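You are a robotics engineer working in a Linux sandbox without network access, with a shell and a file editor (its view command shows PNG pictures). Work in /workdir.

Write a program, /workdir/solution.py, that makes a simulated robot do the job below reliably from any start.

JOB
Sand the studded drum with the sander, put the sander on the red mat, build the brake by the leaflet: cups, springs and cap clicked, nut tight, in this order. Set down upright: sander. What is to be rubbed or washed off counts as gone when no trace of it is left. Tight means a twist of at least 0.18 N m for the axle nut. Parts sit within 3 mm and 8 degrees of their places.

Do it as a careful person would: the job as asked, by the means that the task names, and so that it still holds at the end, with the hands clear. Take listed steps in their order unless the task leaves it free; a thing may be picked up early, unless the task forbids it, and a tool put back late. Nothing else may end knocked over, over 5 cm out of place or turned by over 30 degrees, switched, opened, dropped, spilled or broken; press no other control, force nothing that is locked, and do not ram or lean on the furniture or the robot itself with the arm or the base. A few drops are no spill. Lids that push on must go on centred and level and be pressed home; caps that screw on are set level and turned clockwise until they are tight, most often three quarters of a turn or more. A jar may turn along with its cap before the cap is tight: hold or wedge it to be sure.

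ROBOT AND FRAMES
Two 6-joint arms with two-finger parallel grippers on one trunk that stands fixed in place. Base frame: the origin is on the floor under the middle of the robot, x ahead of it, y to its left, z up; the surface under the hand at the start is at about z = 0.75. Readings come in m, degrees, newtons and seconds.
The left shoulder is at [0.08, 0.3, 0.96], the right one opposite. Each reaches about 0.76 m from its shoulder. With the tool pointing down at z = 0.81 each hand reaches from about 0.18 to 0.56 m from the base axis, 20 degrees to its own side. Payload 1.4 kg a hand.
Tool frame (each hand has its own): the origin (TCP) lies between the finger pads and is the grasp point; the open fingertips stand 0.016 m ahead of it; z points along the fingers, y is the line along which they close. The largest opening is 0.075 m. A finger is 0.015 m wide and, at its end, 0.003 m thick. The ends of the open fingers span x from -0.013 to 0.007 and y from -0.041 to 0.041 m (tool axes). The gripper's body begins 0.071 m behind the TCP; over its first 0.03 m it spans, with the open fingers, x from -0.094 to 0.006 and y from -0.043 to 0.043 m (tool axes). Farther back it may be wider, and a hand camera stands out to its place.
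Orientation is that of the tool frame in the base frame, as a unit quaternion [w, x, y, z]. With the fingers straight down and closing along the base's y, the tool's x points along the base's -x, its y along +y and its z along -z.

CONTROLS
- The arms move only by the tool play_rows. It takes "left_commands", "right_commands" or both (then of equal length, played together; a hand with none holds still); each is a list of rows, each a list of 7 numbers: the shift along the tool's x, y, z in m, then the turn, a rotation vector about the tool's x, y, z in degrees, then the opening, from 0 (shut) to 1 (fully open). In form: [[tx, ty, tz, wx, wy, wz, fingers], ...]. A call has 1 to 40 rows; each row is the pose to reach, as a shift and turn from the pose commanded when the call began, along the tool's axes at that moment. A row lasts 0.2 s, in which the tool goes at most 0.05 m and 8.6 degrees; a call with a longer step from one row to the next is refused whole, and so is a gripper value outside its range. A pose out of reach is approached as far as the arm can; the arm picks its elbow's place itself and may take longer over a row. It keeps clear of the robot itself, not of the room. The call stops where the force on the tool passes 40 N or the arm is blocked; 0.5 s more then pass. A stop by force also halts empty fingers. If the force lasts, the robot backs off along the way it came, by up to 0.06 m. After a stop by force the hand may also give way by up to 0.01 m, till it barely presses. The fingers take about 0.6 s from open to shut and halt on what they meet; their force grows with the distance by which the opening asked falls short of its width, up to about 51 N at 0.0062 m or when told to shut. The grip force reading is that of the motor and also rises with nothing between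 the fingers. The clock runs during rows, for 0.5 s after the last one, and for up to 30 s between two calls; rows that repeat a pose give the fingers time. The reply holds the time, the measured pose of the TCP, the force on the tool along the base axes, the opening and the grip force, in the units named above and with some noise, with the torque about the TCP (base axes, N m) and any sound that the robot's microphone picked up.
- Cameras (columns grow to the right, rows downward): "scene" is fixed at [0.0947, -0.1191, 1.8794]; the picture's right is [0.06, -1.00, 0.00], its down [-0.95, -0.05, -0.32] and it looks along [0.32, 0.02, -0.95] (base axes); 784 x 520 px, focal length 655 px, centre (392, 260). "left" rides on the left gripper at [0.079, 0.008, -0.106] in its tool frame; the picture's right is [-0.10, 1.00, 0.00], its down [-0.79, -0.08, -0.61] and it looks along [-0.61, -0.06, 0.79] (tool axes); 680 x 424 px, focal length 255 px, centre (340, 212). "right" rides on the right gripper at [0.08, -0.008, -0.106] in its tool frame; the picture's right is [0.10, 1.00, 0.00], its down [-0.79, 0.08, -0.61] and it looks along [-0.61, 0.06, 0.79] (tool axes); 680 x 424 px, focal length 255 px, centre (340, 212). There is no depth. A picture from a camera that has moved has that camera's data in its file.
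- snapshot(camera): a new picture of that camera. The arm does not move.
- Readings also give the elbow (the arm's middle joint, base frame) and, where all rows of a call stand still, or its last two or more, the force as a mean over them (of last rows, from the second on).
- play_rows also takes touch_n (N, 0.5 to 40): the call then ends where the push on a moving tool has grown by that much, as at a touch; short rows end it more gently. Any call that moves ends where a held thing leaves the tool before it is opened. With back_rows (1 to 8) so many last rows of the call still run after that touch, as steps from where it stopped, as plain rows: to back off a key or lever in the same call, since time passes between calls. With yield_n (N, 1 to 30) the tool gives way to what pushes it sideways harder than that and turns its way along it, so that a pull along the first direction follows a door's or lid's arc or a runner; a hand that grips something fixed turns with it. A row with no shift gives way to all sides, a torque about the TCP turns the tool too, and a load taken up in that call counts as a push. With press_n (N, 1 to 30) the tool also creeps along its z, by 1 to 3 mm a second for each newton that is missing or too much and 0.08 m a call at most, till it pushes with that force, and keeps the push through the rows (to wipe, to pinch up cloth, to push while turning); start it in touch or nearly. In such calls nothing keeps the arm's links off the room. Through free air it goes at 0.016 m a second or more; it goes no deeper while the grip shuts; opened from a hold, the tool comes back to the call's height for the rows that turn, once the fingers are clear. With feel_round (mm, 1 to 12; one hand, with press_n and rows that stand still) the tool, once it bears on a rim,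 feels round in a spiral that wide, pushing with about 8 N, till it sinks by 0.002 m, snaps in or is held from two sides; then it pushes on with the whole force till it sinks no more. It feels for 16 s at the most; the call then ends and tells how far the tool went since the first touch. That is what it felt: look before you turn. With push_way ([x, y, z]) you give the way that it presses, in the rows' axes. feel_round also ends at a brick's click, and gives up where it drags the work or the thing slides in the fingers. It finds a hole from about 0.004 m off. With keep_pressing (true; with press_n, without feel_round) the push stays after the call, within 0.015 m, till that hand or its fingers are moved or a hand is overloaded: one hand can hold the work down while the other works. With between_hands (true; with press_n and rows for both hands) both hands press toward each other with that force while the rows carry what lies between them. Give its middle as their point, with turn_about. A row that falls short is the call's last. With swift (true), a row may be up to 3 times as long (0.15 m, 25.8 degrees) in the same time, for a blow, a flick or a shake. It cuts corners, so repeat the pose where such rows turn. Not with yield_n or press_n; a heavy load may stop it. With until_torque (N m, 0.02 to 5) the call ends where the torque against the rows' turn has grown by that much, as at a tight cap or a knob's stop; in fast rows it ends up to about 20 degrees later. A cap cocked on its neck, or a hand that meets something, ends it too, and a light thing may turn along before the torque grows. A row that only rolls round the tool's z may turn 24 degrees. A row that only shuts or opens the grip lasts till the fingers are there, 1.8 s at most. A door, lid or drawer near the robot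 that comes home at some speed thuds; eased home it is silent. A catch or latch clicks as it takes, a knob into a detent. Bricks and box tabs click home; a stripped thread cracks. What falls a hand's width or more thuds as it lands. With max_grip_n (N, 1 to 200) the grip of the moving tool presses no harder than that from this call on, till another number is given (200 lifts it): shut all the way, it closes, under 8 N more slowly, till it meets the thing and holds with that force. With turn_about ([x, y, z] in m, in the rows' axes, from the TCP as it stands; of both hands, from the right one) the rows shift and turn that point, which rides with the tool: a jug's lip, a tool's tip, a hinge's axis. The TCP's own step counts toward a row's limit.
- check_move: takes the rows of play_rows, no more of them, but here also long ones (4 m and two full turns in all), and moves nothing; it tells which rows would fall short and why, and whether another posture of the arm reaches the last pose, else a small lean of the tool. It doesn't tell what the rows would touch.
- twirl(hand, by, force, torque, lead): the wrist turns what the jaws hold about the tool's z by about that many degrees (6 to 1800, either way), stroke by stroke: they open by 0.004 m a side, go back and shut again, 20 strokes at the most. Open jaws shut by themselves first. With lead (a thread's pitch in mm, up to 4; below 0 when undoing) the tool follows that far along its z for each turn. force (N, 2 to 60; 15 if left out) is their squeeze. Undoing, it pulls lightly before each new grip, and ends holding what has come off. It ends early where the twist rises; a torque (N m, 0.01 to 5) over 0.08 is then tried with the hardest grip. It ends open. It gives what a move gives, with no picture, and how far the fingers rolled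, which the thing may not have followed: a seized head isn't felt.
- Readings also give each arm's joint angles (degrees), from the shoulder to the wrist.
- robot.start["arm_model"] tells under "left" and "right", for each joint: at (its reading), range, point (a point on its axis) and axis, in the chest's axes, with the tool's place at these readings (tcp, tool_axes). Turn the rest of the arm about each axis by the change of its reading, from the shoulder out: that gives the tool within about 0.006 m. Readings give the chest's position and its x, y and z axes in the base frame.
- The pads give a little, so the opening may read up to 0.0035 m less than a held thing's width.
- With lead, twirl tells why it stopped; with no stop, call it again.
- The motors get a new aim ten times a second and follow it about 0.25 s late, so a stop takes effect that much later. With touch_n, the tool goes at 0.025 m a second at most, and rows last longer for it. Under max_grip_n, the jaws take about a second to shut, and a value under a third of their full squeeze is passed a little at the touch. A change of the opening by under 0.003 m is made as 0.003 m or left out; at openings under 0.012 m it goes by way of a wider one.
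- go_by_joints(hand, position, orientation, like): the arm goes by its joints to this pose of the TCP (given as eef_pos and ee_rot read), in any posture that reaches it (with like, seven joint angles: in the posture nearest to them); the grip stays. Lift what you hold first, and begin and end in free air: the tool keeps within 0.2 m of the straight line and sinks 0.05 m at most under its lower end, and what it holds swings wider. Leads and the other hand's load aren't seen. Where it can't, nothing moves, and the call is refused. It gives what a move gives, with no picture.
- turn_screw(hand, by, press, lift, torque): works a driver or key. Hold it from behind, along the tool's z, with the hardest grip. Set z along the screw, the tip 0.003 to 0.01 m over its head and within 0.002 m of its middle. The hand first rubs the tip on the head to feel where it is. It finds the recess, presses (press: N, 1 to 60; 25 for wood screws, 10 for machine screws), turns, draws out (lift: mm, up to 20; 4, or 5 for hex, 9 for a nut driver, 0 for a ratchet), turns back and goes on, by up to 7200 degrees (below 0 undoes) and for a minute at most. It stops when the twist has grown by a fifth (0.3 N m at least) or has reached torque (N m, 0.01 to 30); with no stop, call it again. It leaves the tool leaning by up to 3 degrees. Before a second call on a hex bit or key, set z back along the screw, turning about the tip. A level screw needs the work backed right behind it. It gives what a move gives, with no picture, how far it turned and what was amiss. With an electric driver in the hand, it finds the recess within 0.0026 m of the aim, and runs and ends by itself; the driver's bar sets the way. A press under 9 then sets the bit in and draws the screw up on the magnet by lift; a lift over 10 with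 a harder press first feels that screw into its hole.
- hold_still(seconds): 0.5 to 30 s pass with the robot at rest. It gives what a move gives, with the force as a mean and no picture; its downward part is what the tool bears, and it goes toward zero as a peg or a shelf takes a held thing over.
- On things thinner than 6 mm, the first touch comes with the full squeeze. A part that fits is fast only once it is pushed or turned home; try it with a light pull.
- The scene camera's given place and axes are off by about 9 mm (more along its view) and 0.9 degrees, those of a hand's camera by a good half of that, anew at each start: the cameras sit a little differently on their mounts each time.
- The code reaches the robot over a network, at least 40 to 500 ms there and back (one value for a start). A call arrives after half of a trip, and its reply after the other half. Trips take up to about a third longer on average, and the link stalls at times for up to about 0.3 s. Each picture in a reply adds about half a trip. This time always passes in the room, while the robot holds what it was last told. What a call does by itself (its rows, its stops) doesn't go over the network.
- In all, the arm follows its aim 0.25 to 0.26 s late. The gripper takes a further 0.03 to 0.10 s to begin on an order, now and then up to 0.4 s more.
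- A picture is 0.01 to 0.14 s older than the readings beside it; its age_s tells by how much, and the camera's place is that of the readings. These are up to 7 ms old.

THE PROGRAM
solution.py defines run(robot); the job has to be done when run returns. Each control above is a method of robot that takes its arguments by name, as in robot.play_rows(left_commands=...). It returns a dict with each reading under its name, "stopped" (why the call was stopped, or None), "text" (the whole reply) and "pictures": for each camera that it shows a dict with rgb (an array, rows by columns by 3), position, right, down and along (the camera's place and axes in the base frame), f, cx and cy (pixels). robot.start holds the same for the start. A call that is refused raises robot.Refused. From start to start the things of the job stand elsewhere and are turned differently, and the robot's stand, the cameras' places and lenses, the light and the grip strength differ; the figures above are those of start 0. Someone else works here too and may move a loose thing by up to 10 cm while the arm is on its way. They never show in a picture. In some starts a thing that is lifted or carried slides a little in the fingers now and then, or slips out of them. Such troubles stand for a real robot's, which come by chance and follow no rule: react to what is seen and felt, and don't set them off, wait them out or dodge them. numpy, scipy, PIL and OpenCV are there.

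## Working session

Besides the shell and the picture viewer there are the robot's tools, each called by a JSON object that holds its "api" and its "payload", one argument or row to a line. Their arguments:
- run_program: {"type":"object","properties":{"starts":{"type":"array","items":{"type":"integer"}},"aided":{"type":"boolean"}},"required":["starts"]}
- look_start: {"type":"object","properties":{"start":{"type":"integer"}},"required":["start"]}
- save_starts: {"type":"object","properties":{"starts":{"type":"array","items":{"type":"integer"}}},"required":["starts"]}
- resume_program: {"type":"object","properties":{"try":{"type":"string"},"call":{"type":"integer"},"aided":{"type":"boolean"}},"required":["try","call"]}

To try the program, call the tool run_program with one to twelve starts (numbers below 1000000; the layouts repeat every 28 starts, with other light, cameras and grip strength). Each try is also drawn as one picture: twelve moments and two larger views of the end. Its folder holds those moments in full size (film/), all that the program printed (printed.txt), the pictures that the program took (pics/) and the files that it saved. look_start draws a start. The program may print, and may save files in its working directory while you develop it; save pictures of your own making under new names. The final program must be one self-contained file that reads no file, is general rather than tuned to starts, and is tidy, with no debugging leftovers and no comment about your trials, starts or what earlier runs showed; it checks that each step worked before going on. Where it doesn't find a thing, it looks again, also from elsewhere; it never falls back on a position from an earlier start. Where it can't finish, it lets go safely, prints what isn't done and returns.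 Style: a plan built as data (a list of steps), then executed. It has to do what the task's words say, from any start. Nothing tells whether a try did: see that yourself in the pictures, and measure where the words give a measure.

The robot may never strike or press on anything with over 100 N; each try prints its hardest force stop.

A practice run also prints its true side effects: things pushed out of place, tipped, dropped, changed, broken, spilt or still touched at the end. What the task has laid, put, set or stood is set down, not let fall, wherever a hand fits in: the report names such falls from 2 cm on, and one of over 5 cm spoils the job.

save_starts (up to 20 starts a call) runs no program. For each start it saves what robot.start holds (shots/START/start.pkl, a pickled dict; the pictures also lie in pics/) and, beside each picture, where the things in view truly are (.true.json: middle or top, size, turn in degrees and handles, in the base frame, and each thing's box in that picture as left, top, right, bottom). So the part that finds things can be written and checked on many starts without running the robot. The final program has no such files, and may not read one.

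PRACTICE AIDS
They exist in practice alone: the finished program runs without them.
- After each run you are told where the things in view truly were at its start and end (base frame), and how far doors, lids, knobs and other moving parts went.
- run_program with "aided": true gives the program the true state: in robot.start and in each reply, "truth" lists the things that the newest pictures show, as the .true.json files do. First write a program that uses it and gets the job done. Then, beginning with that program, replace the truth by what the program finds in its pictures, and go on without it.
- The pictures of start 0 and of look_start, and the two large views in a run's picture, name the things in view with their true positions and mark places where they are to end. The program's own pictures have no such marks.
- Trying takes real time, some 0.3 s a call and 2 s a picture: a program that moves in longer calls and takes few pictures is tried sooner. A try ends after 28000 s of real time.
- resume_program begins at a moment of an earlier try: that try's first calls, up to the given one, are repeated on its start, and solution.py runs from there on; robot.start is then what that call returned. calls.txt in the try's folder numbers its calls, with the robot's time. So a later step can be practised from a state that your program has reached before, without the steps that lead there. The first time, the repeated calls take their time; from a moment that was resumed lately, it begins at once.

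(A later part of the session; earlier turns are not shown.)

```bash
cd /workdir; cat src/j_cell.py src/k_route.py
```

```text
# ---------------------------------------------------------------------------------------------
# The cell: both hands and all known things; looking and travelling.
# ---------------------------------------------------------------------------------------------

# What belongs to the work station, in the plate's frame: two fixtures, and the neighbouring job with its leaflet.
FIXTURES = {RACK: shift(70, 200), STAND: shift(-180, -35)}
KEEP_OUT = np.concatenate([cloud(prism(box(*plan), 0, height, GREY).faces, 8) for plan, height in
                          (((-150, 40, -900, -540), 145), ((80, 260, -1000, -725), 280))])
LOOSE_IN_HAND = np.array([0.5, 0.1, 0.5, 1.0, 2.5, 0.7])
SLID_IN_HAND = np.array([3.0, 0.3, 3.0, 2.0, 8.0, 2.0])
NUDGED = np.array([6.0, 6.0, 0.0, 0.0, 0.0, 6.0])


class Watcher:
    """The fixed camera over the bench."""

    side, held, sights = "scene", None, []

    def __init__(self, robot, belief):
        self.robot, self.belief, self.told = robot, belief, Picture(robot.start["pictures"]["scene"]).told
        belief.reset("scene", [6.0, 6.0, 10.0, 0.7, 0.7, 0.7])

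    def camera(self, x):
        return self.belief.stepped(x, "scene", self.told, self.told)

    @property
    def eye(self):
        return self.camera(self.belief.mean)[0]

    def snapshot(self):
        return Picture(self.robot.snapshot(camera="scene")["pictures"]["scene"])


class Cell:
    def __init__(self, robot):
        self.robot, self.belief = robot, Belief()
        self.watcher = Watcher(robot, self.belief)
        self.hands = [Hand(robot, self.belief, side) for side in SIDES]
        self.things, self.plate = [], None
        self.fitted, self.clicked = {}, set()   # the thing in each seat; the things that have clicked home

    def add(self, kind, pose, sigma):
        self.things.append(Thing(self.belief, kind, pose, sigma))
        return self.things[-1]

    def the(self, kind):
        return next(thing for thing in self.things if thing.kind is kind)

    @property
    def marks(self):
        """What shows where the brake is."""
        return [thing for thing in self.things if thing.kind is DRUM and thing.holder is self.plate] or [self.plate]

    def other(self, hand):
        return self.hands[1 - self.hands.index(hand)]

    def room(self, hand, without=()):
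        points = [apply(thing.pose, thing.kind.points) for thing in self.things
                  if thing not in without and not isinstance(thing.holder, Hand)]
        if self.other(hand).stays:
            points.append(self.other(hand).points)
        points.append(apply(self.plate.pose, KEEP_OUT) if self.plate else np.zeros((1, 3)))
        held = hand.held
        load = apply(inv(hand.pose) @ held.pose, held.kind.points[::len(held.kind.points) // 250 + 1]) if held else np.zeros((0, 3))
        return Room(hand, np.concatenate(points), load)

    def travel(self, hand, goal, jaws=None):
        """Goes to a pose by a free way."""
        if not self.other(hand).parked and not self.other(hand).stays:
            self.park(self.other(hand))
        self.move(hand, goal, jaws)

    def move(self, hand, goal, jaws=None):
        opening = hand.opening if jaws is None else max(jaws, hand.opening)
        way = self.room(hand).way(hand.pose, goal, opening)
        if way is None:
            raise NoWay(f"no free way for the {hand.side} hand")
        joints = [hand.joints_for(pose) for pose in way]
        hand.parked = False
        trouble = hand.follow(joints + joints[-1:], jaws)
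        if trouble:
            raise Failed(f"the {hand.side} hand was stopped: {trouble}")

    def back_off(self, hand, distance):
        hand.go(self.room(hand).clear_of(hand.pose, distance), 12)
        hand.sync()

    def park(self, hand):
        s = SIDES[hand.side]
        self.move(hand, tool_pose([260, s * 580, 220], s * 55, 28))
        hand.parked = True

    def park_all(self):
        for hand in self.hands:
            if not hand.parked:
                self.park(hand)

    def hiders(self, camera):
        """What of the robot may hide things from a camera."""
        return np.concatenate([hand.body if hand is camera else hand.solid for hand in self.hands])

    def look(self, hand, things, reach=0, picture=None, least=0.42, spreads=SPREADS):
        """Takes a picture and sharpens the belief by it; tells whether the things were where they are thought to be."""
        picture = picture or hand.snapshot()
        if hand.held in things:
            hand.held.loosen(LOOSE_IN_HAND)
        eye = inv(hand.eye)
        near = [thing for thing in self.things if thing not in things
                and picture.shows(apply(eye @ thing.pose, thing.kind.points[::40])).any()]
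        hiders = np.concatenate([self.hiders(hand)] + [apply(thing.pose, thing.kind.shape.faces) for thing in near])

        def fitted(things, reach):
            fit = self.belief.fit(picture, hand.camera, [thing.sight for thing in things] + hand.sights, hiders, reach, spreads)
            good = fit.surprise < 8 and all(score > least or count < 15 for score, count, _ in zip(fit.scores, fit.counts, things))
            DEBUG(self, hand, picture, things, fit, good)
            return fit, good

        fit, good = fitted(things, reach)
        for loose in things:
            if not good and loose is not self.plate and loose.holder in (None, hand):
                loose.loosen(SLID_IN_HAND if loose.holder else NUDGED)
                fit, good = fitted(sorted(things, key=lambda thing: thing is not loose), max(reach, 16))
        if good:
            self.belief.accept(fit)
        return good


# ---------------------------------------------------------------------------------------------
# Routes: which hand takes a thing by which grasp, and where it is set down for a new grasp.
# ---------------------------------------------------------------------------------------------

REGRASP_COST = 1.5
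FREE_BENCH = box(-215, 100, -420, 340)   # in the plate's frame
BEARING_TOP, COIL_FLAT = 12.0, 4.8
ACROSS_BEARING = ((0, 6.5), (0, -6.5), (8, 0), (-8, 0))


@dataclass
class Leg:
    """One carry: the thing counts as lying at `source` for the grasp, and is put at `target`."""
    hand: Hand
    grasp: Grasp
    source: np.ndarray
    target: np.ndarray
    final: bool


class Holds:
    """The cost of holding a thing at each of some places by each hand and grasp; rough until it is checked."""

    def __init__(self, rooms, pairs, places, spare, costs=0.0, rise=0.0):
        self.rooms, self.pairs, self.places = rooms, pairs, places
        self.openings = np.minimum([grasp.width + spare for _, grasp in pairs], FULL_OPENING)
        self.grasps = np.array([grasp.pose for _, grasp in pairs])
        self.lifts = np.array([shift(z=grasp.above * bool(rise)) for _, grasp in pairs])
        self.costs = np.zeros((*places.shape[:2], len(pairs))) + costs
        for (hand, room), place in itertools.product(rooms.items(), range(len(places))):
            own = np.array([pair[0] is hand for pair in pairs])
            self.costs[place][:, own] += room.bounds(self.tools(places[place, :, None], own), self.openings[own], rise)
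        self.checked = self.costs == np.inf
        self.best = self.costs.min(1)

    def tools(self, poses, pairs):
        return self.lifts[pairs] @ poses @ self.grasps[pairs]

    def turn(self, place, pair):
        return self.costs[place, :, pair].argmin()

    def pose(self, place, pair):
        return self.places[place, self.turn(place, pair)]

    def check(self, place, pair):
        """Makes a cost exact; tells whether it was so already."""
        key = place, self.turn(place, pair), pair
        if self.checked[key]:
            return True
        self.costs[key] += self.rooms[self.pairs[pair][0]].crowding(self.tools(self.places[key[:2]], pair), self.openings[pair]) - 0.15
        self.checked[key], self.best[place, pair] = True, self.costs[place, :, pair].min()
        return False

    def choose(self):
        """The best hand, grasp and pose of the thing for the first place, or None."""
        while not self.check(0, self.best[0].argmin()):
            pass
        pair = self.best[0].argmin()
        LOG("choose", self.best[0, pair], self.pairs[pair][0].side, lean(self.pairs[pair][1].pose))
        return (*self.pairs[pair], self.pose(0, pair)) if self.best[0, pair] < np.inf else None


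def best_hold(cell, thing, grasps, spare):
    rooms = {hand: cell.room(hand, [thing]) for hand in cell.hands}
    pairs = [(hand, grasp) for hand in cell.hands for grasp in grasps]
    costs = [grasp.cost + hand.parked / 2 for hand, grasp in pairs]
    hold = pairs and Holds(rooms, pairs, (thing.pose @ thing.kind.turns)[None], spare, costs).choose()
    if not hold:
        raise Failed(f"no hand can get at the {thing.kind.name}") if thing in cell.fitted.values() else Lost(thing, "is out of reach")
    return hold


def bench_spots(cell, thing, allowed=lambda spot: True):
    """Poses in which a thing can lie on an open part of the bench, each with its cost."""
    others = np.concatenate([apply(other.pose, other.kind.points[::4])[:, :2] for other in cell.things if other is not thing])
    size = np.linalg.norm(thing.kind.points - thing.kind.middle, axis=1).max()
    low, high = FREE_BENCH[0] + size / 3, FREE_BENCH[2] - size / 3
    grid = apply(cell.plate.pose, np.mgrid[low[0]:high[0]:15, low[1]:high[1]:15, 0:1].reshape(3, -1).T)[:, :2]
    space = cKDTree(others).query(grid)[0] - size
    reach = np.min([np.abs(np.linalg.norm(grid - shoulder(side)[:2], axis=1) - 380) for side in SIDES], 0)
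    costs = np.clip(1 - space / 45, 0, None)
    spots, taken = [], []
    for k in np.argsort(costs + reach / 400):
        if space[k] > 8 and len(taken) < 10 and all(np.linalg.norm(grid[k] - place) > 70 for place in taken) and allowed(grid[k]):
            taken.append(grid[k])
            yaws = np.arange(0, 360 / (2 if thing.kind in (CYLINDER, SANDER) else 1), 30) if len(thing.kind.turns) < 4 else [0]
            spots += [(shift(*grid[k]) @ rz(yaw) @ lying(thing.kind, 0), costs[k]) for yaw in yaws]
    return spots


def spots_for(cell, thing):
    """Where a thing can be set down for a new grasp."""
    kind = thing.kind
    spots = bench_spots(cell, thing)
    if kind is CYLINDER:
        spots += [(cell.plate.pose @ shift(x, y, DECK) @ rz(yaw), 0.5)
                  for x in (-30, 30) for y in (-42, 42) for yaw in range(0, 180, 15)]
    if kind is SPRING:
        spots += [(shift(*apply(other.pose, [0, 0, BEARING_TOP + COIL_FLAT])) @ rz(yaw) @ shift(*aside) @ rx(roll), 0.3)
                  for other in cell.things if other.kind is BEARING and not other.holder
                  for roll, end in ((0, 180), (60, 360)) for yaw in range(0, end, 30) for aside in ACROSS_BEARING]
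    return spots


def route(cell, thing, goals, rise, strictness=4.0):
    """The first leg of the best way to bring a thing to one of some poses, or None; seats are entered from a rise."""
    kind, holder = thing.kind, thing.holder
    rooms = {hand: cell.room(hand, [thing]) for hand in cell.hands}
    pairs = [(hand, grasp) for hand in cell.hands for grasp in kind.grasps]
    if holder in cell.hands:
        pairs += [(holder, holder.grasp), (holder, replace(holder.grasp, pose=inv(thing.pose) @ holder.pose))]
    own_costs = np.array([grasp.cost for _, grasp in pairs])
    last_costs = np.array([grasp.last for _, grasp in pairs])
    ends = Holds(rooms, pairs, np.array([goals]), *((3, last_costs, rise) if rise else (kind.spare,)))
    first = Holds(rooms, pairs, (thing.pose @ kind.turns)[None], kind.spare, own_costs)
    if holder in cell.hands:
        first.costs[:], first.checked[:] = np.inf, True
        first.costs[0, 0, -2:] = strictness * (0.2 if holder.grasp.above else 1), 0   # as it was meant, and as it is
        first.best = first.costs.min(1)
    spots, spot_costs = zip(*spots_for(cell, thing))
    stops = Holds(rooms, pairs, np.array(spots)[:, None] @ kind.turns, kind.spare)
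    retake = np.where(np.arange(len(pairs)) < 2 * len(kind.grasps), own_costs, np.inf)
    for count in itertools.count():
        to_go, tables = ends.best[0], []
        for _ in range(3):
            takes = stops.best + (retake + to_go)
            puts = stops.best + (takes.min(1) + spot_costs + REGRASP_COST)[:, None]
            tables.append((to_go, takes, puts))
            to_go = np.minimum(to_go, puts.min(0))
        pair = (first.best[0] + to_go).argmin()
        total = first.best[0, pair] + to_go[pair]
        if total == np.inf:
            return None
        steps = [(first, 0, pair)]
        for direct, takes, puts in tables[::-1]:
            if puts[:, pair].min() < direct[pair]:
                spot = puts[:, pair].argmin()
                steps += [(stops, spot, pair), (stops, spot, takes[spot].argmin())]
                pair = steps[-1][2]
        steps.append((ends, 0, pair))
        if all([holds.check(place, pair) for holds, place, pair in steps]):
            holds, place, pair = steps[1]
            LOG("route", kind.name, total, count, *[f"{pairs[p][0].side[0]}{p % len(kind.grasps)}@{h.pose(s, p)[:3, 3].round().astype(int)}:{h.best[s, p]:.1f}" for h, s, p in steps])
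            return Leg(*pairs[pair], first.pose(0, pair), holds.pose(place, pair), holds is ends)
```

```bash
cd /workdir; cat src/r_job.py src/p_find.py
```

```text
# ---------------------------------------------------------------------------------------------
# The steps of the job. Each can be begun again after a mishap, and checks its own result.
# ---------------------------------------------------------------------------------------------

JUST_SEATED = np.array([1.0, 1.0, 1.5, 1.5, 1.5, 1.5])
ASTRAY = np.array([5.0, 5.0, 5.0, 8.0, 8.0, 8.0])


def sand_drum(cell):
    drum, rusty, tried = cell.the(DRUM), EIGHTHS, {angle: [] for angle in EIGHTHS}
    outward = heading(drum.pose[:3, 3] - shoulder(nearer_hand(cell, drum).side))
    hand = fetch(cell, cell.the(SANDER), shift(*drum.pose[:2, 3], 100) @ rz(outward) @ spins(4), 10).hand
    for _ in range(6):
        rusty = rusty_ones(cell, hand, drum, rusty)
        if not len(rusty):
            return
        for angle in rusty:
            with contextlib.suppress(NoWay):
                rub(cell, hand, drum, angle, tried[angle])
    raise Failed("some rust is left on the drum")


def put_sander_on_mat(cell):
    sander, mat = cell.the(SANDER), cell.the(MAT)
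    leg = fetch(cell, sander, mat.pose @ shift(z=5) @ spins(24))
    place = inv(mat.pose) @ leg.target
    cell.travel(leg.hand, tool_for(leg.hand, shift(z=70) @ leg.target))
    if not cell.look(leg.hand, [mat], 24):
        raise Lost(mat)
    set_down(cell, leg.hand, mat.pose @ place)
    if np.linalg.norm((sander.pose - mat.pose)[:2, 3]) > 15:
        raise Failed("the sander is not on the mat")


def off_seat(cell, thing):
    """How far a fitted thing is from its seat: sideways, in height and in tilt."""
    off = pose_step(inv(cell.plate.pose @ thing.base) @ thing.pose @ shift(*thing.kind.middle))
    return np.array([np.hypot(*off[:2] - thing.kind.middle[:2]), off[2] - thing.kind.middle[2], np.hypot(*off[3:5])])


def check_seat(cell, hand, seat, pressed=True):
    """Makes sure that a thing is in its seat; where one picture leaves doubt, others are taken from other sides."""
    thing = cell.fitted[seat]
    limits = np.array([3.0, seat.slack + 0.7, 8.0] if pressed else [3.5, seat.entry + 1, 15.0]) + [0, 0, 22 * (thing.kind is SPRING)]
    things = list(dict.fromkeys([*cell.marks, thing]))
    seen = cell.look(hand, things)
    LOG("sits", seen, off_seat(cell, thing), TT(thing))
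    if seen and (off_seat(cell, thing) < limits).all():
        return
    thing.loosen(ASTRAY)
    sightings = 0
    for _, pose in itertools.islice(outlooks(cell, hand, apply(thing.pose, thing.kind.middle)), 3):
        cell.travel(hand, pose)
        sightings += cell.look(hand, things)
        LOG("sits", sightings, off_seat(cell, thing), TT(thing))
    if sightings < 2 or (off_seat(cell, thing) >= limits).any():
        del cell.fitted[seat]
        raise Lost(thing, "is not in its seat") if sightings < 2 else Failed(f"the {thing.kind.name} sits askew")


def insert(cell, seat):
    """Brings a loose part to its seat and lets it go there; gives the hand that did it."""
    loose = [thing for thing in cell.things if thing.kind is seat.kind and thing not in cell.fitted.values()]
    thing = min(loose, key=lambda thing: (not thing.holder, np.linalg.norm((thing.pose - cell.the(DRUM).pose)[:2, 3])))
    leg = fetch(cell, thing, cell.plate.pose @ seat.poses, seat.entry + seat.clear)
    hand, goal, clicks = leg.hand, inv(cell.plate.pose) @ leg.target, leg.hand.clicks
    Insertion(cell, thing, seat, goal, leg.grasp.above).run()
    centred = np.hypot(*apply(leg.grasp.pose, GRIP_POINT)[:2]) < 9
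    if seat.forces and centred and hand.clicks == clicks and not (seat.clicks and leg.grasp.above):
        bear_down(hand, seat.forces[:3])
    if hand.clicks > clicks:
        cell.clicked.add(thing)
    height = (inv(cell.plate.pose @ goal) @ thing.pose)[2, 3]
    let_go(hand, seat.spare)
    cell.fitted[seat] = thing
    thing.put(goal, JUST_SEATED + [0, 0, max(height, 0), 5 * (seat.kind is SPRING), 0, 0], cell.plate)
    cell.back_off(hand, 40)
    return hand


def fit(cell, seat):
    hand = insert(cell, seat) if seat not in cell.fitted else nearer_hand(cell, cell.plate)
    thing = cell.fitted[seat]
    for _ in range(0 if not seat.forces else 3 if seat.clicks else 1):
        if thing not in cell.clicked:
            check_seat(cell, hand, seat, False)
            clicks = sum(each.clicks for each in cell.hands)
            hand = press(cell, thing, seat.forces)
            thing.put(thing.base, JUST_SEATED + [0, 0, 0, 5 * (seat.kind is SPRING), 0, 0], cell.plate)
            if sum(each.clicks for each in cell.hands) > clicks:
                cell.clicked.add(thing)
    if seat.clicks and thing in cell.clicked:
        cell.look(hand, [*cell.marks, thing])
        return
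    check_seat(cell, hand, seat)
    if seat.clicks:
        raise Failed(f"the {thing.kind.name} has not clicked")


def bring_drum_near(cell, drum):
    goal = lifting_place(cell, drum)
    for thing, gap in in_the_way(cell, drum, goal[None, :2, 3]).items():
        if gap[0] < 10 and thing.kind in MOVABLE:
            put_aside(cell, thing, lambda spot: path_gaps(drum, goal[None, :2, 3], spot[None])[0] > 55)
    slide_drum(cell, drum, goal)


def fit_drum(cell, seat):
    drum = cell.the(DRUM)
    for _ in range(4):
        plan = carry_plan(cell, drum, drum.pose @ DRUM.turns, np.zeros(4))
        if plan:
            break
        bring_drum_near(cell, drum)
    else:
        raise Failed("the drum cannot be brought within reach of both hands")
    place, grasps, goal = plan
    goal = inv(cell.plate.pose) @ goal
    try:
        yoke = take_drum(cell, drum, place, grasps)
        yoke.bear((5, 9, 11))
        yoke.settle(shift(z=25) @ yoke.place, (8, 6, 2), 10)
        Lowering(cell, drum, seat, goal).run()
        yoke.bear((7, 3, 0))
    except Failed:
        leave_drum(cell, drum, shift(*drum.pose[:2, 3]) @ rz(heading(drum.pose[:3, 0])), None, JUST_FOUND)
        raise
    turned = rz(heading((inv(cell.plate.pose @ goal) @ drum.pose)[:3, 0]))
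    leave_drum(cell, drum, goal @ turned, cell.plate, [0.5, 0.5, 1.5, 0.3, 0.3, 3])
    cell.fitted[seat] = drum
    cell.look(cell.hands[0], [drum])
    check_seat(cell, cell.hands[1], seat)


def tighten_nut(cell):
    tighten(cell, cell.the(NUT))


# ---------------------------------------------------------------------------------------------
# The plan, and its execution.
# ---------------------------------------------------------------------------------------------

ANY_WAY, ACROSS = spins(24), rz([90, -90])
CLICK = {"forces": (14, 20, 25, 30), "clicks": True}


@dataclass
class Step:
    words: str
    action: object
    seat: Seat = None

    def do(self, cell):
        self.action(cell, *[self.seat] if self.seat else [])


PLAN = [
    Step("find the things", survey),
    Step("sand the drum", sand_drum),
    Step("put the sander on the red mat", put_sander_on_mat),
    Step("set the wheel cylinder in its pocket", fit, Seat(CYLINDER, shift(POCKET, 0, DECK) @ ACROSS, 4.2)),
    *(Step(f"lay the {kind.name} on its pins", fit, Seat(kind, shift(z=SHOE_WEB)[None], 11, point=(0, side * HOLD_DOWN[1], 0)))
      for kind, side in ((RIGHT_SHOE, -1), (LEFT_SHOE, 1))),
    *(Step(f"click the {name} cup on", fit, Seat(CUP, shift(0, side * HOLD_DOWN[1], SHOE_WEB + 2.1) @ ANY_WAY, 7.8, slack=4, **CLICK))
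      for name, side in (("right", -1), ("left", 1))),
    *(Step(f"click the {name} spring in", fit,
           Seat(SPRING, shift(side * SPRING_HOLE[0], 0, SHOE_WEB + 7.3) @ ACROSS, 7.5, point=(0, 0, -13), slack=4, **CLICK))
      for name, side in (("far", 1), ("near", -1))),
    Step("slide the inner bearing down the spindle", fit, Seat(BEARING, shift(z=COLLAR_TOP) @ ANY_WAY, SHOULDER_TOP - COLLAR_TOP, 32)),
    Step("slide the spacer down the spindle", fit, Seat(SPACER, shift(z=COLLAR_TOP + 12) @ ANY_WAY, SHOULDER_TOP - COLLAR_TOP - 12, 32)),
    Step("lower the drum over the shoes", fit_drum, Seat(DRUM, shift(z=DRUM_FOOT) @ ANY_WAY, 44, 85, (0, 0, 40))),
    Step("press the outer bearing into the hub", fit, Seat(BEARING, shift(z=127) @ ANY_WAY, 11.5, 32, forces=(10, 18, 25, 28), spare=8)),
    Step("lay the washer on", fit, Seat(WASHER, shift(z=139) @ ANY_WAY, 17.4, 15, spare=8)),
    Step("set the nut on the spindle", fit, Seat(NUT, shift(z=NUT_START) @ ANY_WAY, 5.4, spare=8)),
    Step("tighten the nut", tighten_nut),
    Step("click the cap on", fit, Seat(CAP, shift(z=133) @ ANY_WAY, 6, 35, spare=8, **CLICK)),
]
ATTEMPTS = 8


def recover(cell, failure):
    """Frees the hands, finds what was lost, and sets down what is held."""
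    for hand in cell.hands:
        if not hand.parked:
            hand.weight *= bool(hand.held)
            hand.relax()
            if not hand.held and hand.jaws == 0:
                hand.play([hand.aim], hand.opening + 10)
            cell.back_off(hand, 40)
    if isinstance(failure, Lost):
        thing = failure.thing
        cell.things.remove(thing)
        try:
            seek(cell, [thing.kind], [apply(thing.pose, thing.kind.middle) * [1, 1, 0]])
        except Failed:
            cell.things.append(thing)
            raise
    else:
        for hand in cell.hands:
            if hand.held:
                put_aside(cell, hand.held)


def carry_out(cell, step):
    """Does a step, beginning it again after a mishap; raises Failed if it cannot be done."""
    failure = None
    for _ in range(ATTEMPTS):
        try:
            if failure:
                recover(cell, failure)
            return step.do(cell)
        except Failed as error:
            failure = error
            print(f"{step.words}: {failure}")
            LOG("FAILED", step.words, failure, WHERE())
    raise failure


def run(robot):
    cell = Cell(robot)
    for number, step in enumerate(PLAN):
        try:
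            carry_out(cell, step)
        except Failed:
            with contextlib.suppress(Failed):
                recover(cell, None)
            print("Not done:", "; ".join(step.words for step in PLAN[number:]))
            break
    else:
        print("The job is done.")
    with contextlib.suppress(Failed):
        cell.park_all()


# ---------------------------------------------------------------------------------------------
# Finding: a kind's paint is sought all over the bench, and the best places are tried by its edges.
# ---------------------------------------------------------------------------------------------

CELL_SIZE, PROBES = 3.0, 80


@functools.cache
def probes(kind, lie):
    """For each paint: points of a lying thing that have it, and points just round the thing."""
    points = apply(lying(kind, lie), kind.points)
    low, high = points[:, :2].min(0) - 12, points[:, :2].max(0) + 12
    plan = np.mgrid[low[0]:high[0]:1.5, low[1]:high[1]:1.5].reshape(2, -1).T
    distances, nearest = cKDTree(points[:, :2]).query(plan)
    around = np.c_[plan, points[nearest, 2]][(distances > 6) & (distances < 8)]
    ends = np.abs(kind.points[:, 0]) > kind.waist
    parts = {kind.paint: points[~ends], "dark": points[ends]} if ends.any() else {kind.paint: points}
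    return {paint: [group[np.linspace(0, len(group) - 1, PROBES).astype(int)] for group in (part, around)]
            for paint, part in parts.items()}


def lying(kind, lie):
    """A thing's pose with its middle over the origin; lie 0 is on the bench, 1 on a fixture."""
    return shift(*-apply(kind.lies[lie], kind.middle)[:2]) @ kind.lies[lie]


class View:
    """A picture from a known place. doubt: about that place, in degrees."""

    def __init__(self, picture, eye, hiders, doubt=0.5):
        self.picture, self.eye, self.hiders, self.doubt = picture, eye, hiders, doubt

    def uncovered(self, faces):
        """Which pixels are clear of some triangles."""
        faces, covered = apply(inv(self.eye), faces), np.zeros(self.picture.rgb.shape[:2], np.uint8)
        for corners in self.picture.project(faces[(faces[..., 2] > 5).all(1)]).clip(-9000, 9000).astype(np.int32):
            cv2.fillConvexPoly(covered, corners, 1)
        return cv2.dilate(covered, np.ones((5, 5), np.uint8)) == 0


class Search:
    """Looks for things within a box on the bench, given in some frame, in some views."""

    def __init__(self, frame, area, views, known=()):
        self.grid, self.size = frame @ shift(*area[0]), ((area[2] - area[0]) / CELL_SIZE).astype(int)
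        self.views, self.faces = [], [NO_FACES]
        for view in views:
            view.open = view.uncovered(view.hiders)
            view.weights = self.weights(view).astype(np.float32)
            weights = view.weights * self.chart(view, view.open, 0)
            if weights.sum() > 300:
                colours = np.log(view.picture.smooth + 8)
                view.colours = colours - np.median(self.chart(view, colours, 0)[weights > 0.2 * weights.max()], 0)
                self.views.append(view)
        self.fixtures, self.taken = np.zeros((2, *self.size), np.uint8)
        for thing in known:
            if thing.kind in FIXTURES:
                plan = apply(inv(self.grid) @ thing.pose, thing.kind.points)[:, 1::-1] / CELL_SIZE
                cv2.fillConvexPoly(self.fixtures, cv2.convexHull(plan.astype(np.int32)), 1)
            else:
                self.note(thing.kind, thing.pose)

    def note(self, kind, pose):
        self.faces.append(apply(pose, kind.shape.faces))
        low = self.faces[-1][self.faces[-1][..., 2].min(1) < 50]
        for corners in (apply(inv(self.grid), low)[..., 1::-1] / CELL_SIZE).round().astype(np.int32):
            cv2.fillConvexPoly(self.taken, corners, 1)
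        for view in self.views:
            view.open &= view.uncovered(self.faces[-1])

    def spots(self, view, height):
        """Maps (row, column, 1) of the grid at a height to the camera's frame."""
        return (inv(view.eye) @ self.grid @ shift(z=height))[:3, [0, 1, 3]] * [CELL_SIZE, CELL_SIZE, 1]

    def chart(self, view, image, height):
        lens = np.r_[np.c_[view.picture.focal * np.eye(2), view.picture.centre], [UP]]
        return cv2.warpPerspective(image.astype(np.float32), (lens @ self.spots(view, height))[:, [1, 0, 2]],
                                   tuple(self.size[::-1]), flags=cv2.INTER_LINEAR | cv2.WARP_INVERSE_MAP)

    def weights(self, view):
        """How sharply a view shows each place: pixels to the mm, up to 1."""
        depth = np.tensordot(self.spots(view, 0)[2], [*np.indices(self.size), np.ones(self.size)], 1)
        return np.where(depth > 50, view.picture.focal * np.sqrt(view.eye[2, 3] / depth.clip(50) ** 3), 0).clip(0, 1)

    def candidates(self, kind, count):
        """The poses at which the paint best fills the thing and stays out of what is round it."""
        reach = np.linalg.norm(kind.points[:, :2] - kind.middle[:2], axis=1).max()
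        margin = int((reach + 16) / CELL_SIZE) + 2
        roomy = ndimage.distance_transform_edt(1 - self.taken) * CELL_SIZE > min(np.ptp(kind.points[:, :2], axis=0).min() / 2, 10)

        @functools.cache
        def likeness(paint, view):
            mixes = [view.colours @ np.float32(PAINTS[name]) for name in paint.split()]
            return np.dstack([np.maximum.reduce(mixes).clip(0, 1) * view.open, view.open])

        @functools.cache
        def layer(paint, level):
            sums = sum(self.chart(view, likeness(paint, view), 6 * level) * view.weights[..., None] for view in self.views)
            patches = cv2.morphologyEx(sums[..., 0] / (sums[..., 1] + 0.15), cv2.MORPH_TOPHAT, np.ones((2 * margin - 7,) * 2))
            return np.pad(patches, margin)

        def mean(paint, points):
            cells = np.round(points / [CELL_SIZE, CELL_SIZE, 6] + [margin, margin, 0]).astype(int)
            return sum(layer(paint, level)[i:i + self.size[0], j:j + self.size[1]] for i, j, level in cells) / len(cells)

        def score(lie, yaw):
            parts = [mean(paint, apply(rz(yaw), inside)) - mean(paint, apply(rz(yaw), around))
                     for paint, (inside, around) in probes(kind, lie).items()]
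            return np.clip(parts, 0, None).prod(0) ** (1 / len(parts)) * (self.fixtures == lie) * roomy

        tries = [(lie, yaw) for lie in range(len(kind.lies)) for yaw in yaws_to_try(kind, kind.lies[lie])]
        scores = np.array([score(*pair) for pair in tries])
        found = []
        for _ in range(count):
            k, i, j = np.unravel_index(scores.argmax(), scores.shape)
            lie, yaw = tries[k]
            found.append((float(scores[k, i, j]), self.grid @ shift(i * CELL_SIZE, j * CELL_SIZE) @ rz(yaw) @ lying(kind, lie)))
            alike = [abs(wrap(angle - yaw)) < 35 for _, angle in tries]
            near = int(reach / CELL_SIZE / 2) + 3
            scores[alike, max(i - near, 0):i + near + 1, max(j - near, 0):j + near + 1] = -1
        return found

    def clearest(self, kind, pose, count):
        points = apply(pose, kind.points[::len(kind.points) // 60])
        merits = []
        for view in self.views:
            seen = apply(inv(view.eye), points)
            shown = view.picture.shows(seen) & (view.picture.sample(view.picture.project(seen)[None], np.uint8(view.open))[0] > 0)
            merits.append(shown.mean() ** 2 * view.picture.focal / np.linalg.norm(seen.mean(0)))
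        return [self.views[k] for k in np.argsort(merits)[::-1][:count] if merits[k] > 0.2 * max(merits)]

    def tried(self, kind, pose):
        """A pose made exact by the edges in the clearest views, and the share of the edges that were met."""
        belief, met, count = Belief(), 0.0, 10
        thing = Thing(belief, kind, pose, [10, 10, 0.3, 0.05, 0.05, 8])
        for view in self.clearest(kind, pose, 3):
            belief.reset(view, [2, 2, 2] + [view.doubt] * 3)
            camera = functools.partial(belief.stepped, key=view, pose=view.eye, pivot=view.eye)
            fit = belief.fit(view.picture, camera, [thing.sight], np.concatenate([view.hiders, *self.faces]),
                             round(view.doubt * view.picture.focal / 40))
            belief.accept(fit)
            met, count = met + fit.scores[0] * fit.counts[0] * np.exp(-fit.surprise ** 2 / 100), count + fit.counts[0]
        return met / count, thing.pose

    def find(self, kinds, count=4):
        """The best find of one of some kinds, as its merit, kind and pose."""
        finds = [(paint, kind, pose) for kind in kinds for paint, pose in self.candidates(kind, count * kind.faint)]
        best = max(paint for paint, _, _ in finds)
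        tries = [(paint + 0.2 * (kind.faint - 1), kind, *self.tried(kind, pose @ rz(yaw)))
                 for paint, kind, pose in finds if paint >= 0.6 * best / kind.faint
                 for yaw in (range(0, 90, 18) if kind is DRUM else [0])]
        paint, kind, edges, pose = max(tries, key=lambda found: found[0] + 2 * found[2])
        self.last = sorted([(round(t[0], 2), round(float(t[2]), 2)) for t in tries], key=lambda t: -t[0] - 2 * t[1])[:3]
        return paint + 2 * edges, kind, pose


def yaws_to_try(kind, lie):
    if len(kind.turns) > 6 or kind in (PLATE, DRUM):
        return [0]
    if kind is LEAFLET:
        return np.arange(-66, 67, 6)   # it faces the robot
    return np.arange(0, 360 / (len(kind.turns) if lean(lie) < 1 else 1), 15)
```

```bash
cd /workdir; cat src/g_hand.py src/h_room.py
```

```text
# ---------------------------------------------------------------------------------------------
# A hand: where it truly is, and how its soft, sticky joints are brought to a pose.
# ---------------------------------------------------------------------------------------------

FULL_OPENING = 75.0
JOINT_RANGE = np.array([[-140, -80, 24, -84, 8, -114], [80, 112, 170, 84, 172, 114]])
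USUAL_TORQUES = np.array([0, 9, 5, 0.7, 0, 0])
PLAY = 0.18
ERROR_SIGMA = np.array([[1.0, 0.8, 0.8, 2.2, 1.8, 2.2],       # of the joints' zeros
                        [0.0, 0.03, 0.04, 0.15, 0.15, 0.2],   # of their bend under 1 N m
                        [0.04, 0.03, 0.02, 0.02, 0.04, 0.04]])  # of their backlash
ERROR_MEAN = np.array([[0.0] * 6, [0.0, 0.045, 0.03, 0.6, 0.7, 0.3], [0.16, 0.04, 0.0, 0.0, 0.07, 0.06]])
WOBBLE = np.array([0.05, 0.04, 0.05, 0.12, 0.12, 0.12])

# z; x of the edge on the camera's side and of the far edge; y of the inner and the outer face
FINGER_SECTIONS = [(-49, 6.3, -67.1, 3.1, 23.4), (-39, 6.3, -56.2, 2.6, 19.3), (-27, 6.3, -44.4, 2.0, 14.3),
                   (-15, 6.3, -33.5, 1.5, 9.0), (-3, 6.2, -23.1, 0.95, 6.0), (7, 6.2, -14.6, 0.5, 4.5),
                   (14, 6.2, -8.6, 0.2, 3.2), (16, 5.5, -6.2, 0.3, 2.9), (17, 4.2, -4.1, 0.6, 2.3)]
FINGERS = {s: loft([[(x, s * y, z) for x, y in [(far, inner), (near, inner), (near, outer), (far, outer)][::s]]
                    for z, near, far, inner, outer in FINGER_SECTIONS], BLACK, ends=(0, 1)) for s in (1, -1)}
PALM = (prism(box(-95, 8, -66, 66), -84, -49, BLACK) + prism(box(-85, -10, -34, 34), -250, -84, BLACK)).faces
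STALK = (prism(box(0, 70, -10, 10), -126, -102, BLACK) + prism(box(62, 104, -32, 32), -134, -92, BLACK)).faces
BEAM = prism(ring(48, 6), -0.15, 1.15, BLACK).faces


def read_pose(reply, side):
    pose = shift(*np.array(reply[f"{side}_eef_pos"]) * 1000 - BENCH)
    pose[:3, :3] = Rotation.from_quat(np.roll(reply[f"{side}_ee_rot"], -1)).as_matrix()
    return pose


class Gripper:
    """Where a hand, its fingers and its camera truly are, given the readings."""

    def __init__(self, belief, side, start):
        self.belief, self.side = belief, side
        self.mount = inv(read_pose(start, side)) @ Picture(start["pictures"][side]).told
        self.joints = np.delete(start[f"{side}_joint angles"], 2)
        self.slack = np.zeros(6)
        belief.reset((side, "errors"), ERROR_SIGMA.ravel(), ERROR_MEAN.ravel())
        belief.reset((side, "wobble"), WOBBLE)
        belief.reset((side, "foot"), [4.0, 3.0, 2.0, 0.3, 0.5, 0.0])
        belief.reset((side, "mount"), [4.5, 3.5, 4.5, 0.3, 0.3, 0.3])
        belief.reset((side, "jaws"), [0.2])
        self.opening = FULL_OPENING
        self.weight, self.bears = 0.0, np.zeros(3)   # of the load, and where on the tool it hangs
        self.push = np.zeros(3)                      # the force that the tool is to put on what it touches
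        self.read(start)

    def read(self, reply, way=()):
        """Takes in a reply; way: joint angles that the arm has passed since the last one."""
        joints = inverse(self.side, read_pose(reply, self.side))
        told = np.delete(reply[f"{self.side}_joint angles"], 2)
        if not np.abs(joints - told).max() < 0.5:
            joints = told
        steps = np.diff([self.joints, *way, joints], axis=0)
        for step in steps:
            self.slack = np.clip(self.slack + step / PLAY, -1, 1)
        kept = np.exp(-np.abs(steps).sum(0) / 12)
        self.belief.fade((self.side, "wobble"), kept, WOBBLE * np.sqrt(1 - kept ** 2))
        opening = reply[f"{self.side}_opening"] * 1000
        if opening != self.opening:
            self.belief.reset((self.side, "jaws"), [0.1 if opening > FULL_OPENING - 0.5 else 0.4 if opening else 3.0])
        self.joints, self.opening = joints, opening
        self.force = np.array(reply[f"{self.side}_ft_force"])
        self.torque = np.array(reply[f"{self.side}_wrist_torque"])
        self.terms = self.error_terms(joints, self.slack)

    def burden(self, joints):
        """The torques on the joints from the load and from the push."""
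        point = apply(forward(self.side, joints), self.bears)
        return joint_torques(self.side, joints, -self.weight * UP - self.push, point)

    def error_terms(self, joints, slack):
        torques = weight_torques(self.side, joints) + self.burden(joints) - USUAL_TORQUES
        return np.hstack([np.eye(6), np.diag(torques), -np.diag(slack)])

    def error(self, x):
        blocks = self.belief.blocks
        return self.terms @ x[blocks[self.side, "errors"]] + x[blocks[self.side, "wobble"]]

    def frame(self, x):
        links = link_poses(self.side, self.joints + self.error(x))
        motion, turns = np.zeros((6, len(x))), screws(self.side, links)
        motion[:, self.belief.blocks[self.side, "errors"]] = turns @ self.terms
        motion[:, self.belief.blocks[self.side, "wobble"]] = turns
        motion[:, self.belief.blocks[self.side, "foot"]] = adjoint(shift(*shoulder(self.side)))
        return self.foot(x) @ links[-1], motion

    def foot(self, x):
        place = shift(*shoulder(self.side))
        return place @ step_pose(x[self.belief.blocks[self.side, "foot"]]) @ inv(place)

    def camera(self, x):
        return self.belief.stepped(x, (self.side, "mount"), self.mount, shift(*self.mount[:3, 3]), self.frame)

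    def finger(self, sign, x):
        (pose, motion), block = self.frame(x), self.belief.blocks[self.side, "jaws"]
        motion[:3, block] = sign * pose[:3, 1:2] / 2
        return pose @ shift(y=sign * (self.opening + x[block][0]) / 2), motion

    @property
    def pose(self):
        return self.frame(self.belief.mean)[0]

    @property
    def eye(self):
        return self.camera(self.belief.mean)[0]

    @property
    def body(self):
        return apply(self.pose, PALM)

    @property
    def solid(self):
        """All of the hand and the arm that may hide things from another camera."""
        joints = [link[:3, 3] for link in link_poses(self.side, self.joints)[1:5]]
        fingers = [apply(sight.frame(self.belief.mean)[0], sight.shape.faces) for sight in self.sights]
        arm = [apply(along(*pair), BEAM * [1, 1, np.linalg.norm(pair[1] - pair[0])]) for pair in itertools.pairwise(joints)]
        return np.concatenate([self.body, apply(self.pose, STALK), *fingers, *arm])

    @property
    def sights(self):
        return [Sight(shape, functools.partial(self.finger, sign)) for sign, shape in FINGERS.items()]


ROWS_PER_CALL, ROW_SHIFT, ROW_TURN = 40, 42.0, 7.5
FRICTION = np.array([0.3, 0.9, 0.6, 0.55, 0.5, 0.45])           # how far each joint trails its aim
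STIFFNESS = np.array([1.4, 1.4, 1.4, 0.175, 0.175, 0.175])       # N m for each degree that it trails


class Failed(Exception):
    """A step did not work."""


class Lost(Failed):
    """A thing is not where it was thought to be."""

    def __init__(self, thing, words="is not where it should be"):
        super().__init__(f"the {thing.kind.name} {words}")
        self.thing = thing


class NoWay(Failed):
    """A hand has not moved, as there is no free way."""


def between(first, second, share):
    """The pose that is a share of the way from one pose to another."""
    return first @ step_pose(share * pose_step(inv(first) @ second))


def row_count(first, second, pace):
    step = pose_step(inv(first) @ second)
    return max(np.linalg.norm(step[:3]) / min(pace, ROW_SHIFT), np.linalg.norm(step[3:]) / ROW_TURN)


class Hand(Gripper):
    stays = False   # where it is, while the other one moves

    def __init__(self, robot, belief, side):
        super().__init__(belief, side, robot.start)
        self.robot, self.aim, self.jaws, self.synced = robot, self.joints.copy(), FULL_OPENING, False
        self.ahead, self.bias = np.zeros(6), np.zeros(6)
        self.held, self.grasp, self.parked, self.clicks = None, None, False, 0

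    def joints_for(self, pose):
        """The readings at which the tool is truly at a pose."""
        joints = inverse(self.side, inv(self.foot(self.belief.mean)) @ pose)
        if np.isnan(joints).any():
            raise Failed(f"the {self.side} arm is too short")
        errors = self.belief.mean[self.belief.blocks[self.side, "errors"]]
        return joints - self.error(self.belief.mean) - (self.error_terms(joints, self.slack) - self.terms) @ errors

    def play(self, aims, jaws=None, **options):
        """Sends joint aims as rows, and tells why the robot stopped, if it did."""
        self.jaws = self.jaws if jaws is None else float(np.clip(jaws, 0, FULL_OPENING))
        rows, stride = [], 3.0 if options.get("swift") else 1.05
        for last, aim in zip([self.aim, *aims], aims):
            count = int(row_count(forward(self.side, last), forward(self.side, aim), ROW_SHIFT) / stride) + 1
            rows += list(np.linspace(last, aim, count + 1)[1:])
        for first in range(0, len(rows), ROWS_PER_CALL):
            batch = np.clip(rows[first:first + ROWS_PER_CALL], JOINT_RANGE[0] - 4, JOINT_RANGE[1] + 3)
            origin = inv(forward(self.side, self.aim))
            commands = [[*pose_step(origin @ forward(self.side, aim)) / [1e3, 1e3, 1e3, 1, 1, 1], self.jaws / FULL_OPENING]
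                        for aim in batch]
            reply = self.call(self.robot.play_rows, **{f"{self.side}_commands": np.array(commands).tolist()}, **options)
            way = list(itertools.accumulate(batch, lambda q, aim: np.clip(q, aim - FRICTION, aim + FRICTION),
                                            initial=self.joints))
            self.read(reply, way if not reply["stopped"] and np.abs(batch - self.aim).max() > 4 else ())
            self.aim = batch[-1]
            trouble = reply["stopped"] or next((reply[key] for key in reply if "out of reach" in key), None)
            if trouble:
                self.aim, self.synced = self.joints.copy(), False
            self.check_hold()
            if trouble:
                return trouble
        return None

    def call(self, control, **arguments):
        try:
            self.reply = control(**arguments)
        except self.robot.Refused as refusal:
            raise Failed(f"the {self.side} arm refused a move: {refusal}") from None
        self.clicks += "snap" in str(self.reply.get("heard"))
        return self.reply

    def check_hold(self):
        if self.held and (self.opening < max(self.grasp.width - 7, self.grasp.width / 3) or "left the tool" in str(self.reply["stopped"])):
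            thing, self.held = self.held, None
            raise Lost(thing)

    def jump(self, aim):
        """Gives the robot a joint aim outright, and tells why it stopped, if it did."""
        pose = forward(self.side, aim)
        quaternion = np.roll(Rotation.from_matrix(pose[:3, :3]).as_quat(), 1)
        self.read(self.call(self.robot.go_by_joints, hand=self.side, position=((pose[:3, 3] + BENCH) / 1000).tolist(),
                            orientation=quaternion.tolist(), like=np.insert(aim, 2, 0).tolist()))
        self.synced = not self.reply["stopped"]
        self.aim = aim if self.synced else self.joints.copy()
        self.check_hold()
        return self.reply["stopped"]

    def relax(self):
        """Stops pushing, and stays where it is."""
        self.push = np.zeros(3)
        self.follow([self.joints])

    def sync(self):
        """In free air: the robot's own aim is unknown after a stop."""
        if not self.synced:
            self.jump(self.aim)

    @property
    def friction(self):
        """The shoulder sticks the more, the more it bears."""
        return FRICTION + 0.06 * (weight_torques(self.side, self.joints)[1] - 8.5) * np.eye(6)[1]

    def lead(self, way):
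        """Aims that draw the joints along a way: each runs ahead by its friction and by its burden."""
        aims, friction = [], self.friction
        for last, joints in zip([self.joints, *way], way):
            self.ahead = np.clip(self.ahead + 6 * (joints - last), -friction, friction)
            aims.append(joints + self.ahead + self.bias - self.burden(joints) / STIFFNESS)
        return aims

    def follow(self, way, jaws=None, **options):
        return self.play(self.lead(way), jaws, **options)

    def line(self, goal, pace=ROW_SHIFT, start=None):
        """The joint readings along a straight line to a pose."""
        start = self.pose if start is None else start
        count = max(1, int(np.ceil(row_count(start, goal, pace))))
        return [self.joints_for(between(start, goal, k / count)) for k in range(1, count + 1)]

    def go(self, goal, pace=ROW_SHIFT, jaws=None, **options):
        return self.follow(self.line(goal, pace), jaws, **options)

    def settle(self, goal, point=(0, 0, 0), tolerance=(1.0, 1.0), tries=6):
        """Brings a point of the tool to where a pose has it, within tolerances sideways and in height."""
        for attempt in range(tries + 1):
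            miss = apply(goal, point) - apply(self.pose, point)
            off = np.hypot(*miss[:2]) / tolerance[0], abs(miss[2]) / tolerance[1]
            if max(off) < 1 or attempt == tries:
                return max(off)
            self.play([self.nudge(self.joints_for(goal))])

    def nudge(self, target):
        """The aim that works the joints, which have stuck short of a target, on towards it."""
        error, friction = target - self.joints, self.friction
        self.ahead = np.clip(np.where(error * self.ahead < 0, 0.4 * self.ahead, self.ahead) + 3 * error, -friction, friction)
        self.bias += np.where(np.abs(self.ahead) == friction, 0.3 * error.clip(-1, 1), 0)
        return target + self.ahead + self.bias - self.burden(target) / STIFFNESS

    @property
    def points(self):
        """Points all over the hand and the forearm."""
        elbow, wrist, swing = (link[:3, 3] for link in link_poses(self.side, self.joints)[2:5])
        centres = np.r_[apply(self.pose, HAND_BALLS[:, :3]), np.linspace(elbow, wrist, 8), [swing]]
        radii = np.r_[HAND_BALLS[:, 3], [ARM_RADIUS] * 9]
        skin = centres[:, None] + radii[:, None, None] * ALL_ROUND
        return np.r_[skin.reshape(-1, 3), apply(self.pose, finger_points(self.opening))]

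    def snapshot(self):
        return Picture(self.robot.snapshot(camera=self.side)["pictures"][self.side])


def tool_pose(position, yaw, pitch, roll=0.0):
    """The fingers point down, then are raised by pitch towards the heading yaw."""
    return shift(*position) @ rz(yaw) @ ry(180 - pitch) @ rz(roll)


# ---------------------------------------------------------------------------------------------
# Room: what stands in the arms' way, and ways round it.
# ---------------------------------------------------------------------------------------------


def cloud(faces, spacing=3.0):
    """Points all over some triangles."""
    counts = np.ceil(np.linalg.norm(faces - np.roll(faces, 1, 1), axis=2).max(1) / spacing + 1e-6).astype(int)
    points = []
    for n in np.unique(counts):
        shares = np.array([(i, j, n - i - j) for i in range(n + 1) for j in range(n + 1 - i)]) / n
        points.append((shares @ faces[counts == n]).reshape(-1, 3))
    points = np.concatenate(points)
    return points[np.unique(np.round(points / spacing * 1.2).astype(int), axis=0, return_index=True)[1]]


FINGER_CLOUDS = {s: np.r_[cloud(shape.faces[shape.faces[..., 2].min(1) > -4], 2.2), cloud(shape.faces, 7)]
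                 for s, shape in FINGERS.items()}
FINGER_CORNERS = np.unique(FINGERS[1].faces.reshape(-1, 3), axis=0)
HAND_BALLS = np.array([(x, y, -86, 15) for x in np.linspace(-81, -7, 6) for y in np.linspace(-30, 30, 5)]
                      + [(x, y, -62, 9) for x in np.linspace(-72, -3, 6) for y in (-25, 25)]
                      + [(-44, y, z, 38) for y, z in ((-12, -115), (12, -115), (0, -140), (0, -166))]
                      + [(x, 0, -114, 14) for x in (10, 30, 50)] + [(84, y, -112, 24) for y in (-8, 8)], float)
ALL_ROUND = unit(cloud(prism(box(-1, 1, -1, 1), -1, 1, GREY).faces, 0.6))
ARM_RADIUS, WAY_MARGIN = 42.0, 18.0
PLATFORM = np.array([168.0, 132.0])   # x of the front edge and z of the top of the robot's own stand


def finger_points(opening):
    return np.concatenate([points + [0, s * opening / 2, 0] for s, points in FINGER_CLOUDS.items()])


def finger_height(poses, opening):
    """How high the fingers' lowest point is over the bench."""
    up = poses[..., 2, :3].copy()
    up[..., 1] = -np.abs(up[..., 1])
    return (up @ FINGER_CORNERS.T).min(-1) + up[..., 1] * opening / 2 + poses[..., 2, 3]


def way_back(pose):
    """The way back from a pose of the tool: as upright as the jaws allow."""
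    closing = pose[..., :3, 1]
    return unit(UP - closing * closing[..., 2:])


def backed(pose, distance):
    moved = pose.copy()
    moved[..., :3, 3] += way_back(pose) * distance
    return moved


def strain(joints):
    """The cost of a posture: near the arm's full stretch, near a joint's end, or far twisted."""
    room = np.minimum(joints - JOINT_RANGE[0], JOINT_RANGE[1] - joints)
    ends = (np.clip(1 - room / [20, 20, 35, 20, 20, 15], 0, 1) ** 2).sum(-1) * 3
    return np.nan_to_num(ends + np.abs(joints[..., 4] - 90) / 90 + np.abs(joints[..., 5]) / 150, nan=np.inf, posinf=np.inf)


class Room:
    """The obstacles for one hand, as points; load: points of what it holds, in the tool's frame."""

    def __init__(self, hand, points, load=np.zeros((0, 3))):
        self.side, self.load = hand.side, load
        self.unfoot, self.error = inv(hand.foot(hand.belief.mean)), hand.error(hand.belief.mean)
        self.tree = cKDTree(points, balanced_tree=False, compact_nodes=True)

    def gap(self, points, radii=0.0, far=20.0):
        bound = far + np.max(radii)
        distances = self.tree.query(points, eps=0.05, distance_upper_bound=bound)[0]
        return (distances.clip(0, bound) - radii).min(-1, initial=far)

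    def joints(self, poses):
        """The joint angles for poses; NaN where the arm cannot take them or the hand meets the robot or the bench."""
        joints = inverse(self.side, self.unfoot @ poses)
        both = np.stack([joints, joints - self.error])
        fits = np.asarray(((both > JOINT_RANGE[0] + 2) & (both < JOINT_RANGE[1] - 2)).all((0, -1)))
        centres, radii = apply(poses[fits], HAND_BALLS[:, :3]), HAND_BALLS[:, 3]
        stand = np.linalg.norm(np.maximum(centres[..., ::2] - PLATFORM, 0), axis=-1)
        foot = np.linalg.norm(np.maximum(centres - shoulder(self.side), [-np.inf, -np.inf, 0]), axis=-1) - 108
        fits[fits] = (np.minimum.reduce([stand, foot, centres[..., 2] + 8]) - radii).min(-1) > 3
        return np.where(fits[..., None], joints, np.nan)

    def arm_gap(self, poses, joints):
        elbow, wrist, swing = (link[..., :3, 3] for link in link_poses(self.side, joints)[2:5])
        centres = np.concatenate([np.linspace(elbow, wrist, 8), np.linspace(wrist, swing, 3)[1:]])
        return np.minimum(self.gap(np.moveaxis(centres, 0, -2), ARM_RADIUS),
                          self.gap(apply(poses, HAND_BALLS[:, :3]), HAND_BALLS[:, 3]))

    def free(self, poses, opening):
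        """The least free space round the arm, the fingers and the load, for each of some poses."""
        joints = self.joints(poses)
        points = apply(poses, np.r_[finger_points(opening)[::3], self.load])
        gaps = np.minimum.reduce([self.arm_gap(poses, np.nan_to_num(joints)), self.gap(points), points[..., 2].min(-1)])
        return np.where(np.isnan(joints).any(-1), -100.0, gaps)

    def bounds(self, poses, opening, rise=0.0):
        """What speaks against the tool's being at poses, and some way above them, as far as the arm and the bench go."""
        height = finger_height(poses, opening)
        costs, open_ones = np.full(height.shape, np.inf), (height > -0.6) & (poses[..., 2, 2] < -0.1)
        costs[open_ones] = strain(self.joints(poses[open_ones])) + np.clip(1 - height[open_ones] / 1.5, 0, None) / 2
        open_ones = costs < np.inf
        costs[open_ones] += np.where(np.isnan(self.joints(backed(poses[open_ones], 25))).any(-1), np.inf, 0)
        if rise:
            costs[open_ones] = np.maximum(costs[open_ones], strain(self.joints(shift(z=rise) @ poses[open_ones])))
        return costs

    def crowding(self, pose, opening):
        """What speaks against a pose, and the way to it, for the things around."""
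        arm = self.arm_gap(pose, self.joints(pose))
        if arm < 3:
            return np.inf
        fingers = self.gap(apply(np.stack([pose, backed(pose, 10)]), finger_points(opening)), far=6).min()
        return np.inf if fingers < 1.4 else 2 * max(1 - arm / 15, 0) + 2 * max(1 - fingers / 5, 0)

    def raised(self, pose, height, opening=None):
        """The pose at no less than a height, moved aside as far as the arm and, given an opening, the room need."""
        asides = np.r_[[[0, 0]], *(ring(radius, 8) for radius in (15, 35, 60, 100, 140))]
        outward = rz(heading(pose[:3, 3] - shoulder(self.side)))
        poses = np.repeat(pose[None], len(asides), 0)
        poses[:, :3, 3] += apply(outward, np.c_[asides, np.full(len(asides), max(height - pose[2, 3], 0))])
        costs = np.linalg.norm(asides, axis=1) + np.where(np.isnan(self.joints(poses)).any(1), np.inf, 0)
        near = np.argsort(costs, kind="stable")[:17]
        if opening is not None and costs[near[0]] < np.inf:
            costs[near] -= 4 * self.free(poses[near], opening)
        return poses[near[costs[near].argmin()]] if costs[near[0]] < np.inf else pose

    def clear_of(self, pose, distance):
        """The pose drawn back from a grasp by a distance, or by as much of it as the arm can."""
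        poses = np.array([backed(pose, share * distance) for share in (1, 0.85, 0.7, 0.5, 0.3, 0)])
        return poses[np.isnan(self.joints(poses)).any(1).argmin()]

    def stretch(self, first, second):
        """Poses between two, evenly spread in the joints."""
        ends = inverse(self.side, self.unfoot @ np.stack([first, second]))
        if np.isnan(ends).any():
            return second[None]
        count = int(max(row_count(first, second, 20), np.abs(ends[1] - ends[0]).max() / 5)) + 1
        return inv(self.unfoot) @ forward(self.side, np.linspace(*ends, count + 1)[1:])

    def way(self, start, goal, opening):
        """Poses that lead to a goal, as low as the room allows; None if there is no way."""
        ends = np.stack([start, goal])
        spaces = self.free(ends, opening)
        if spaces[1] < -5:
            return None
        best, least = None, -15.0
        for height in [None, *np.arange(ends[:, 2, 3].min() + 25, 380, 25)]:
            stops = [start, goal] if height is None else [start, *(self.raised(end, height, opening) for end in ends), goal]
            poses = np.concatenate([self.stretch(*pair) for pair in itertools.pairwise(stops)])
            distances = np.linalg.norm(poses[:, None, :3, 3] - ends[:, :3, 3], axis=2)
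            needed = np.where(spaces > -100, spaces - 3 + 0.25 * distances, np.where(distances < 30, -100, WAY_MARGIN))
            gaps = self.free(poses, opening)
            spare = (gaps - needed.min(1).clip(None, WAY_MARGIN)).min()
            if spare >= 0:
                return poses
            if spare > least + 1 and gaps.min() > min(spaces.min() - 2, 3):
                best, least = poses, spare
        return best
```

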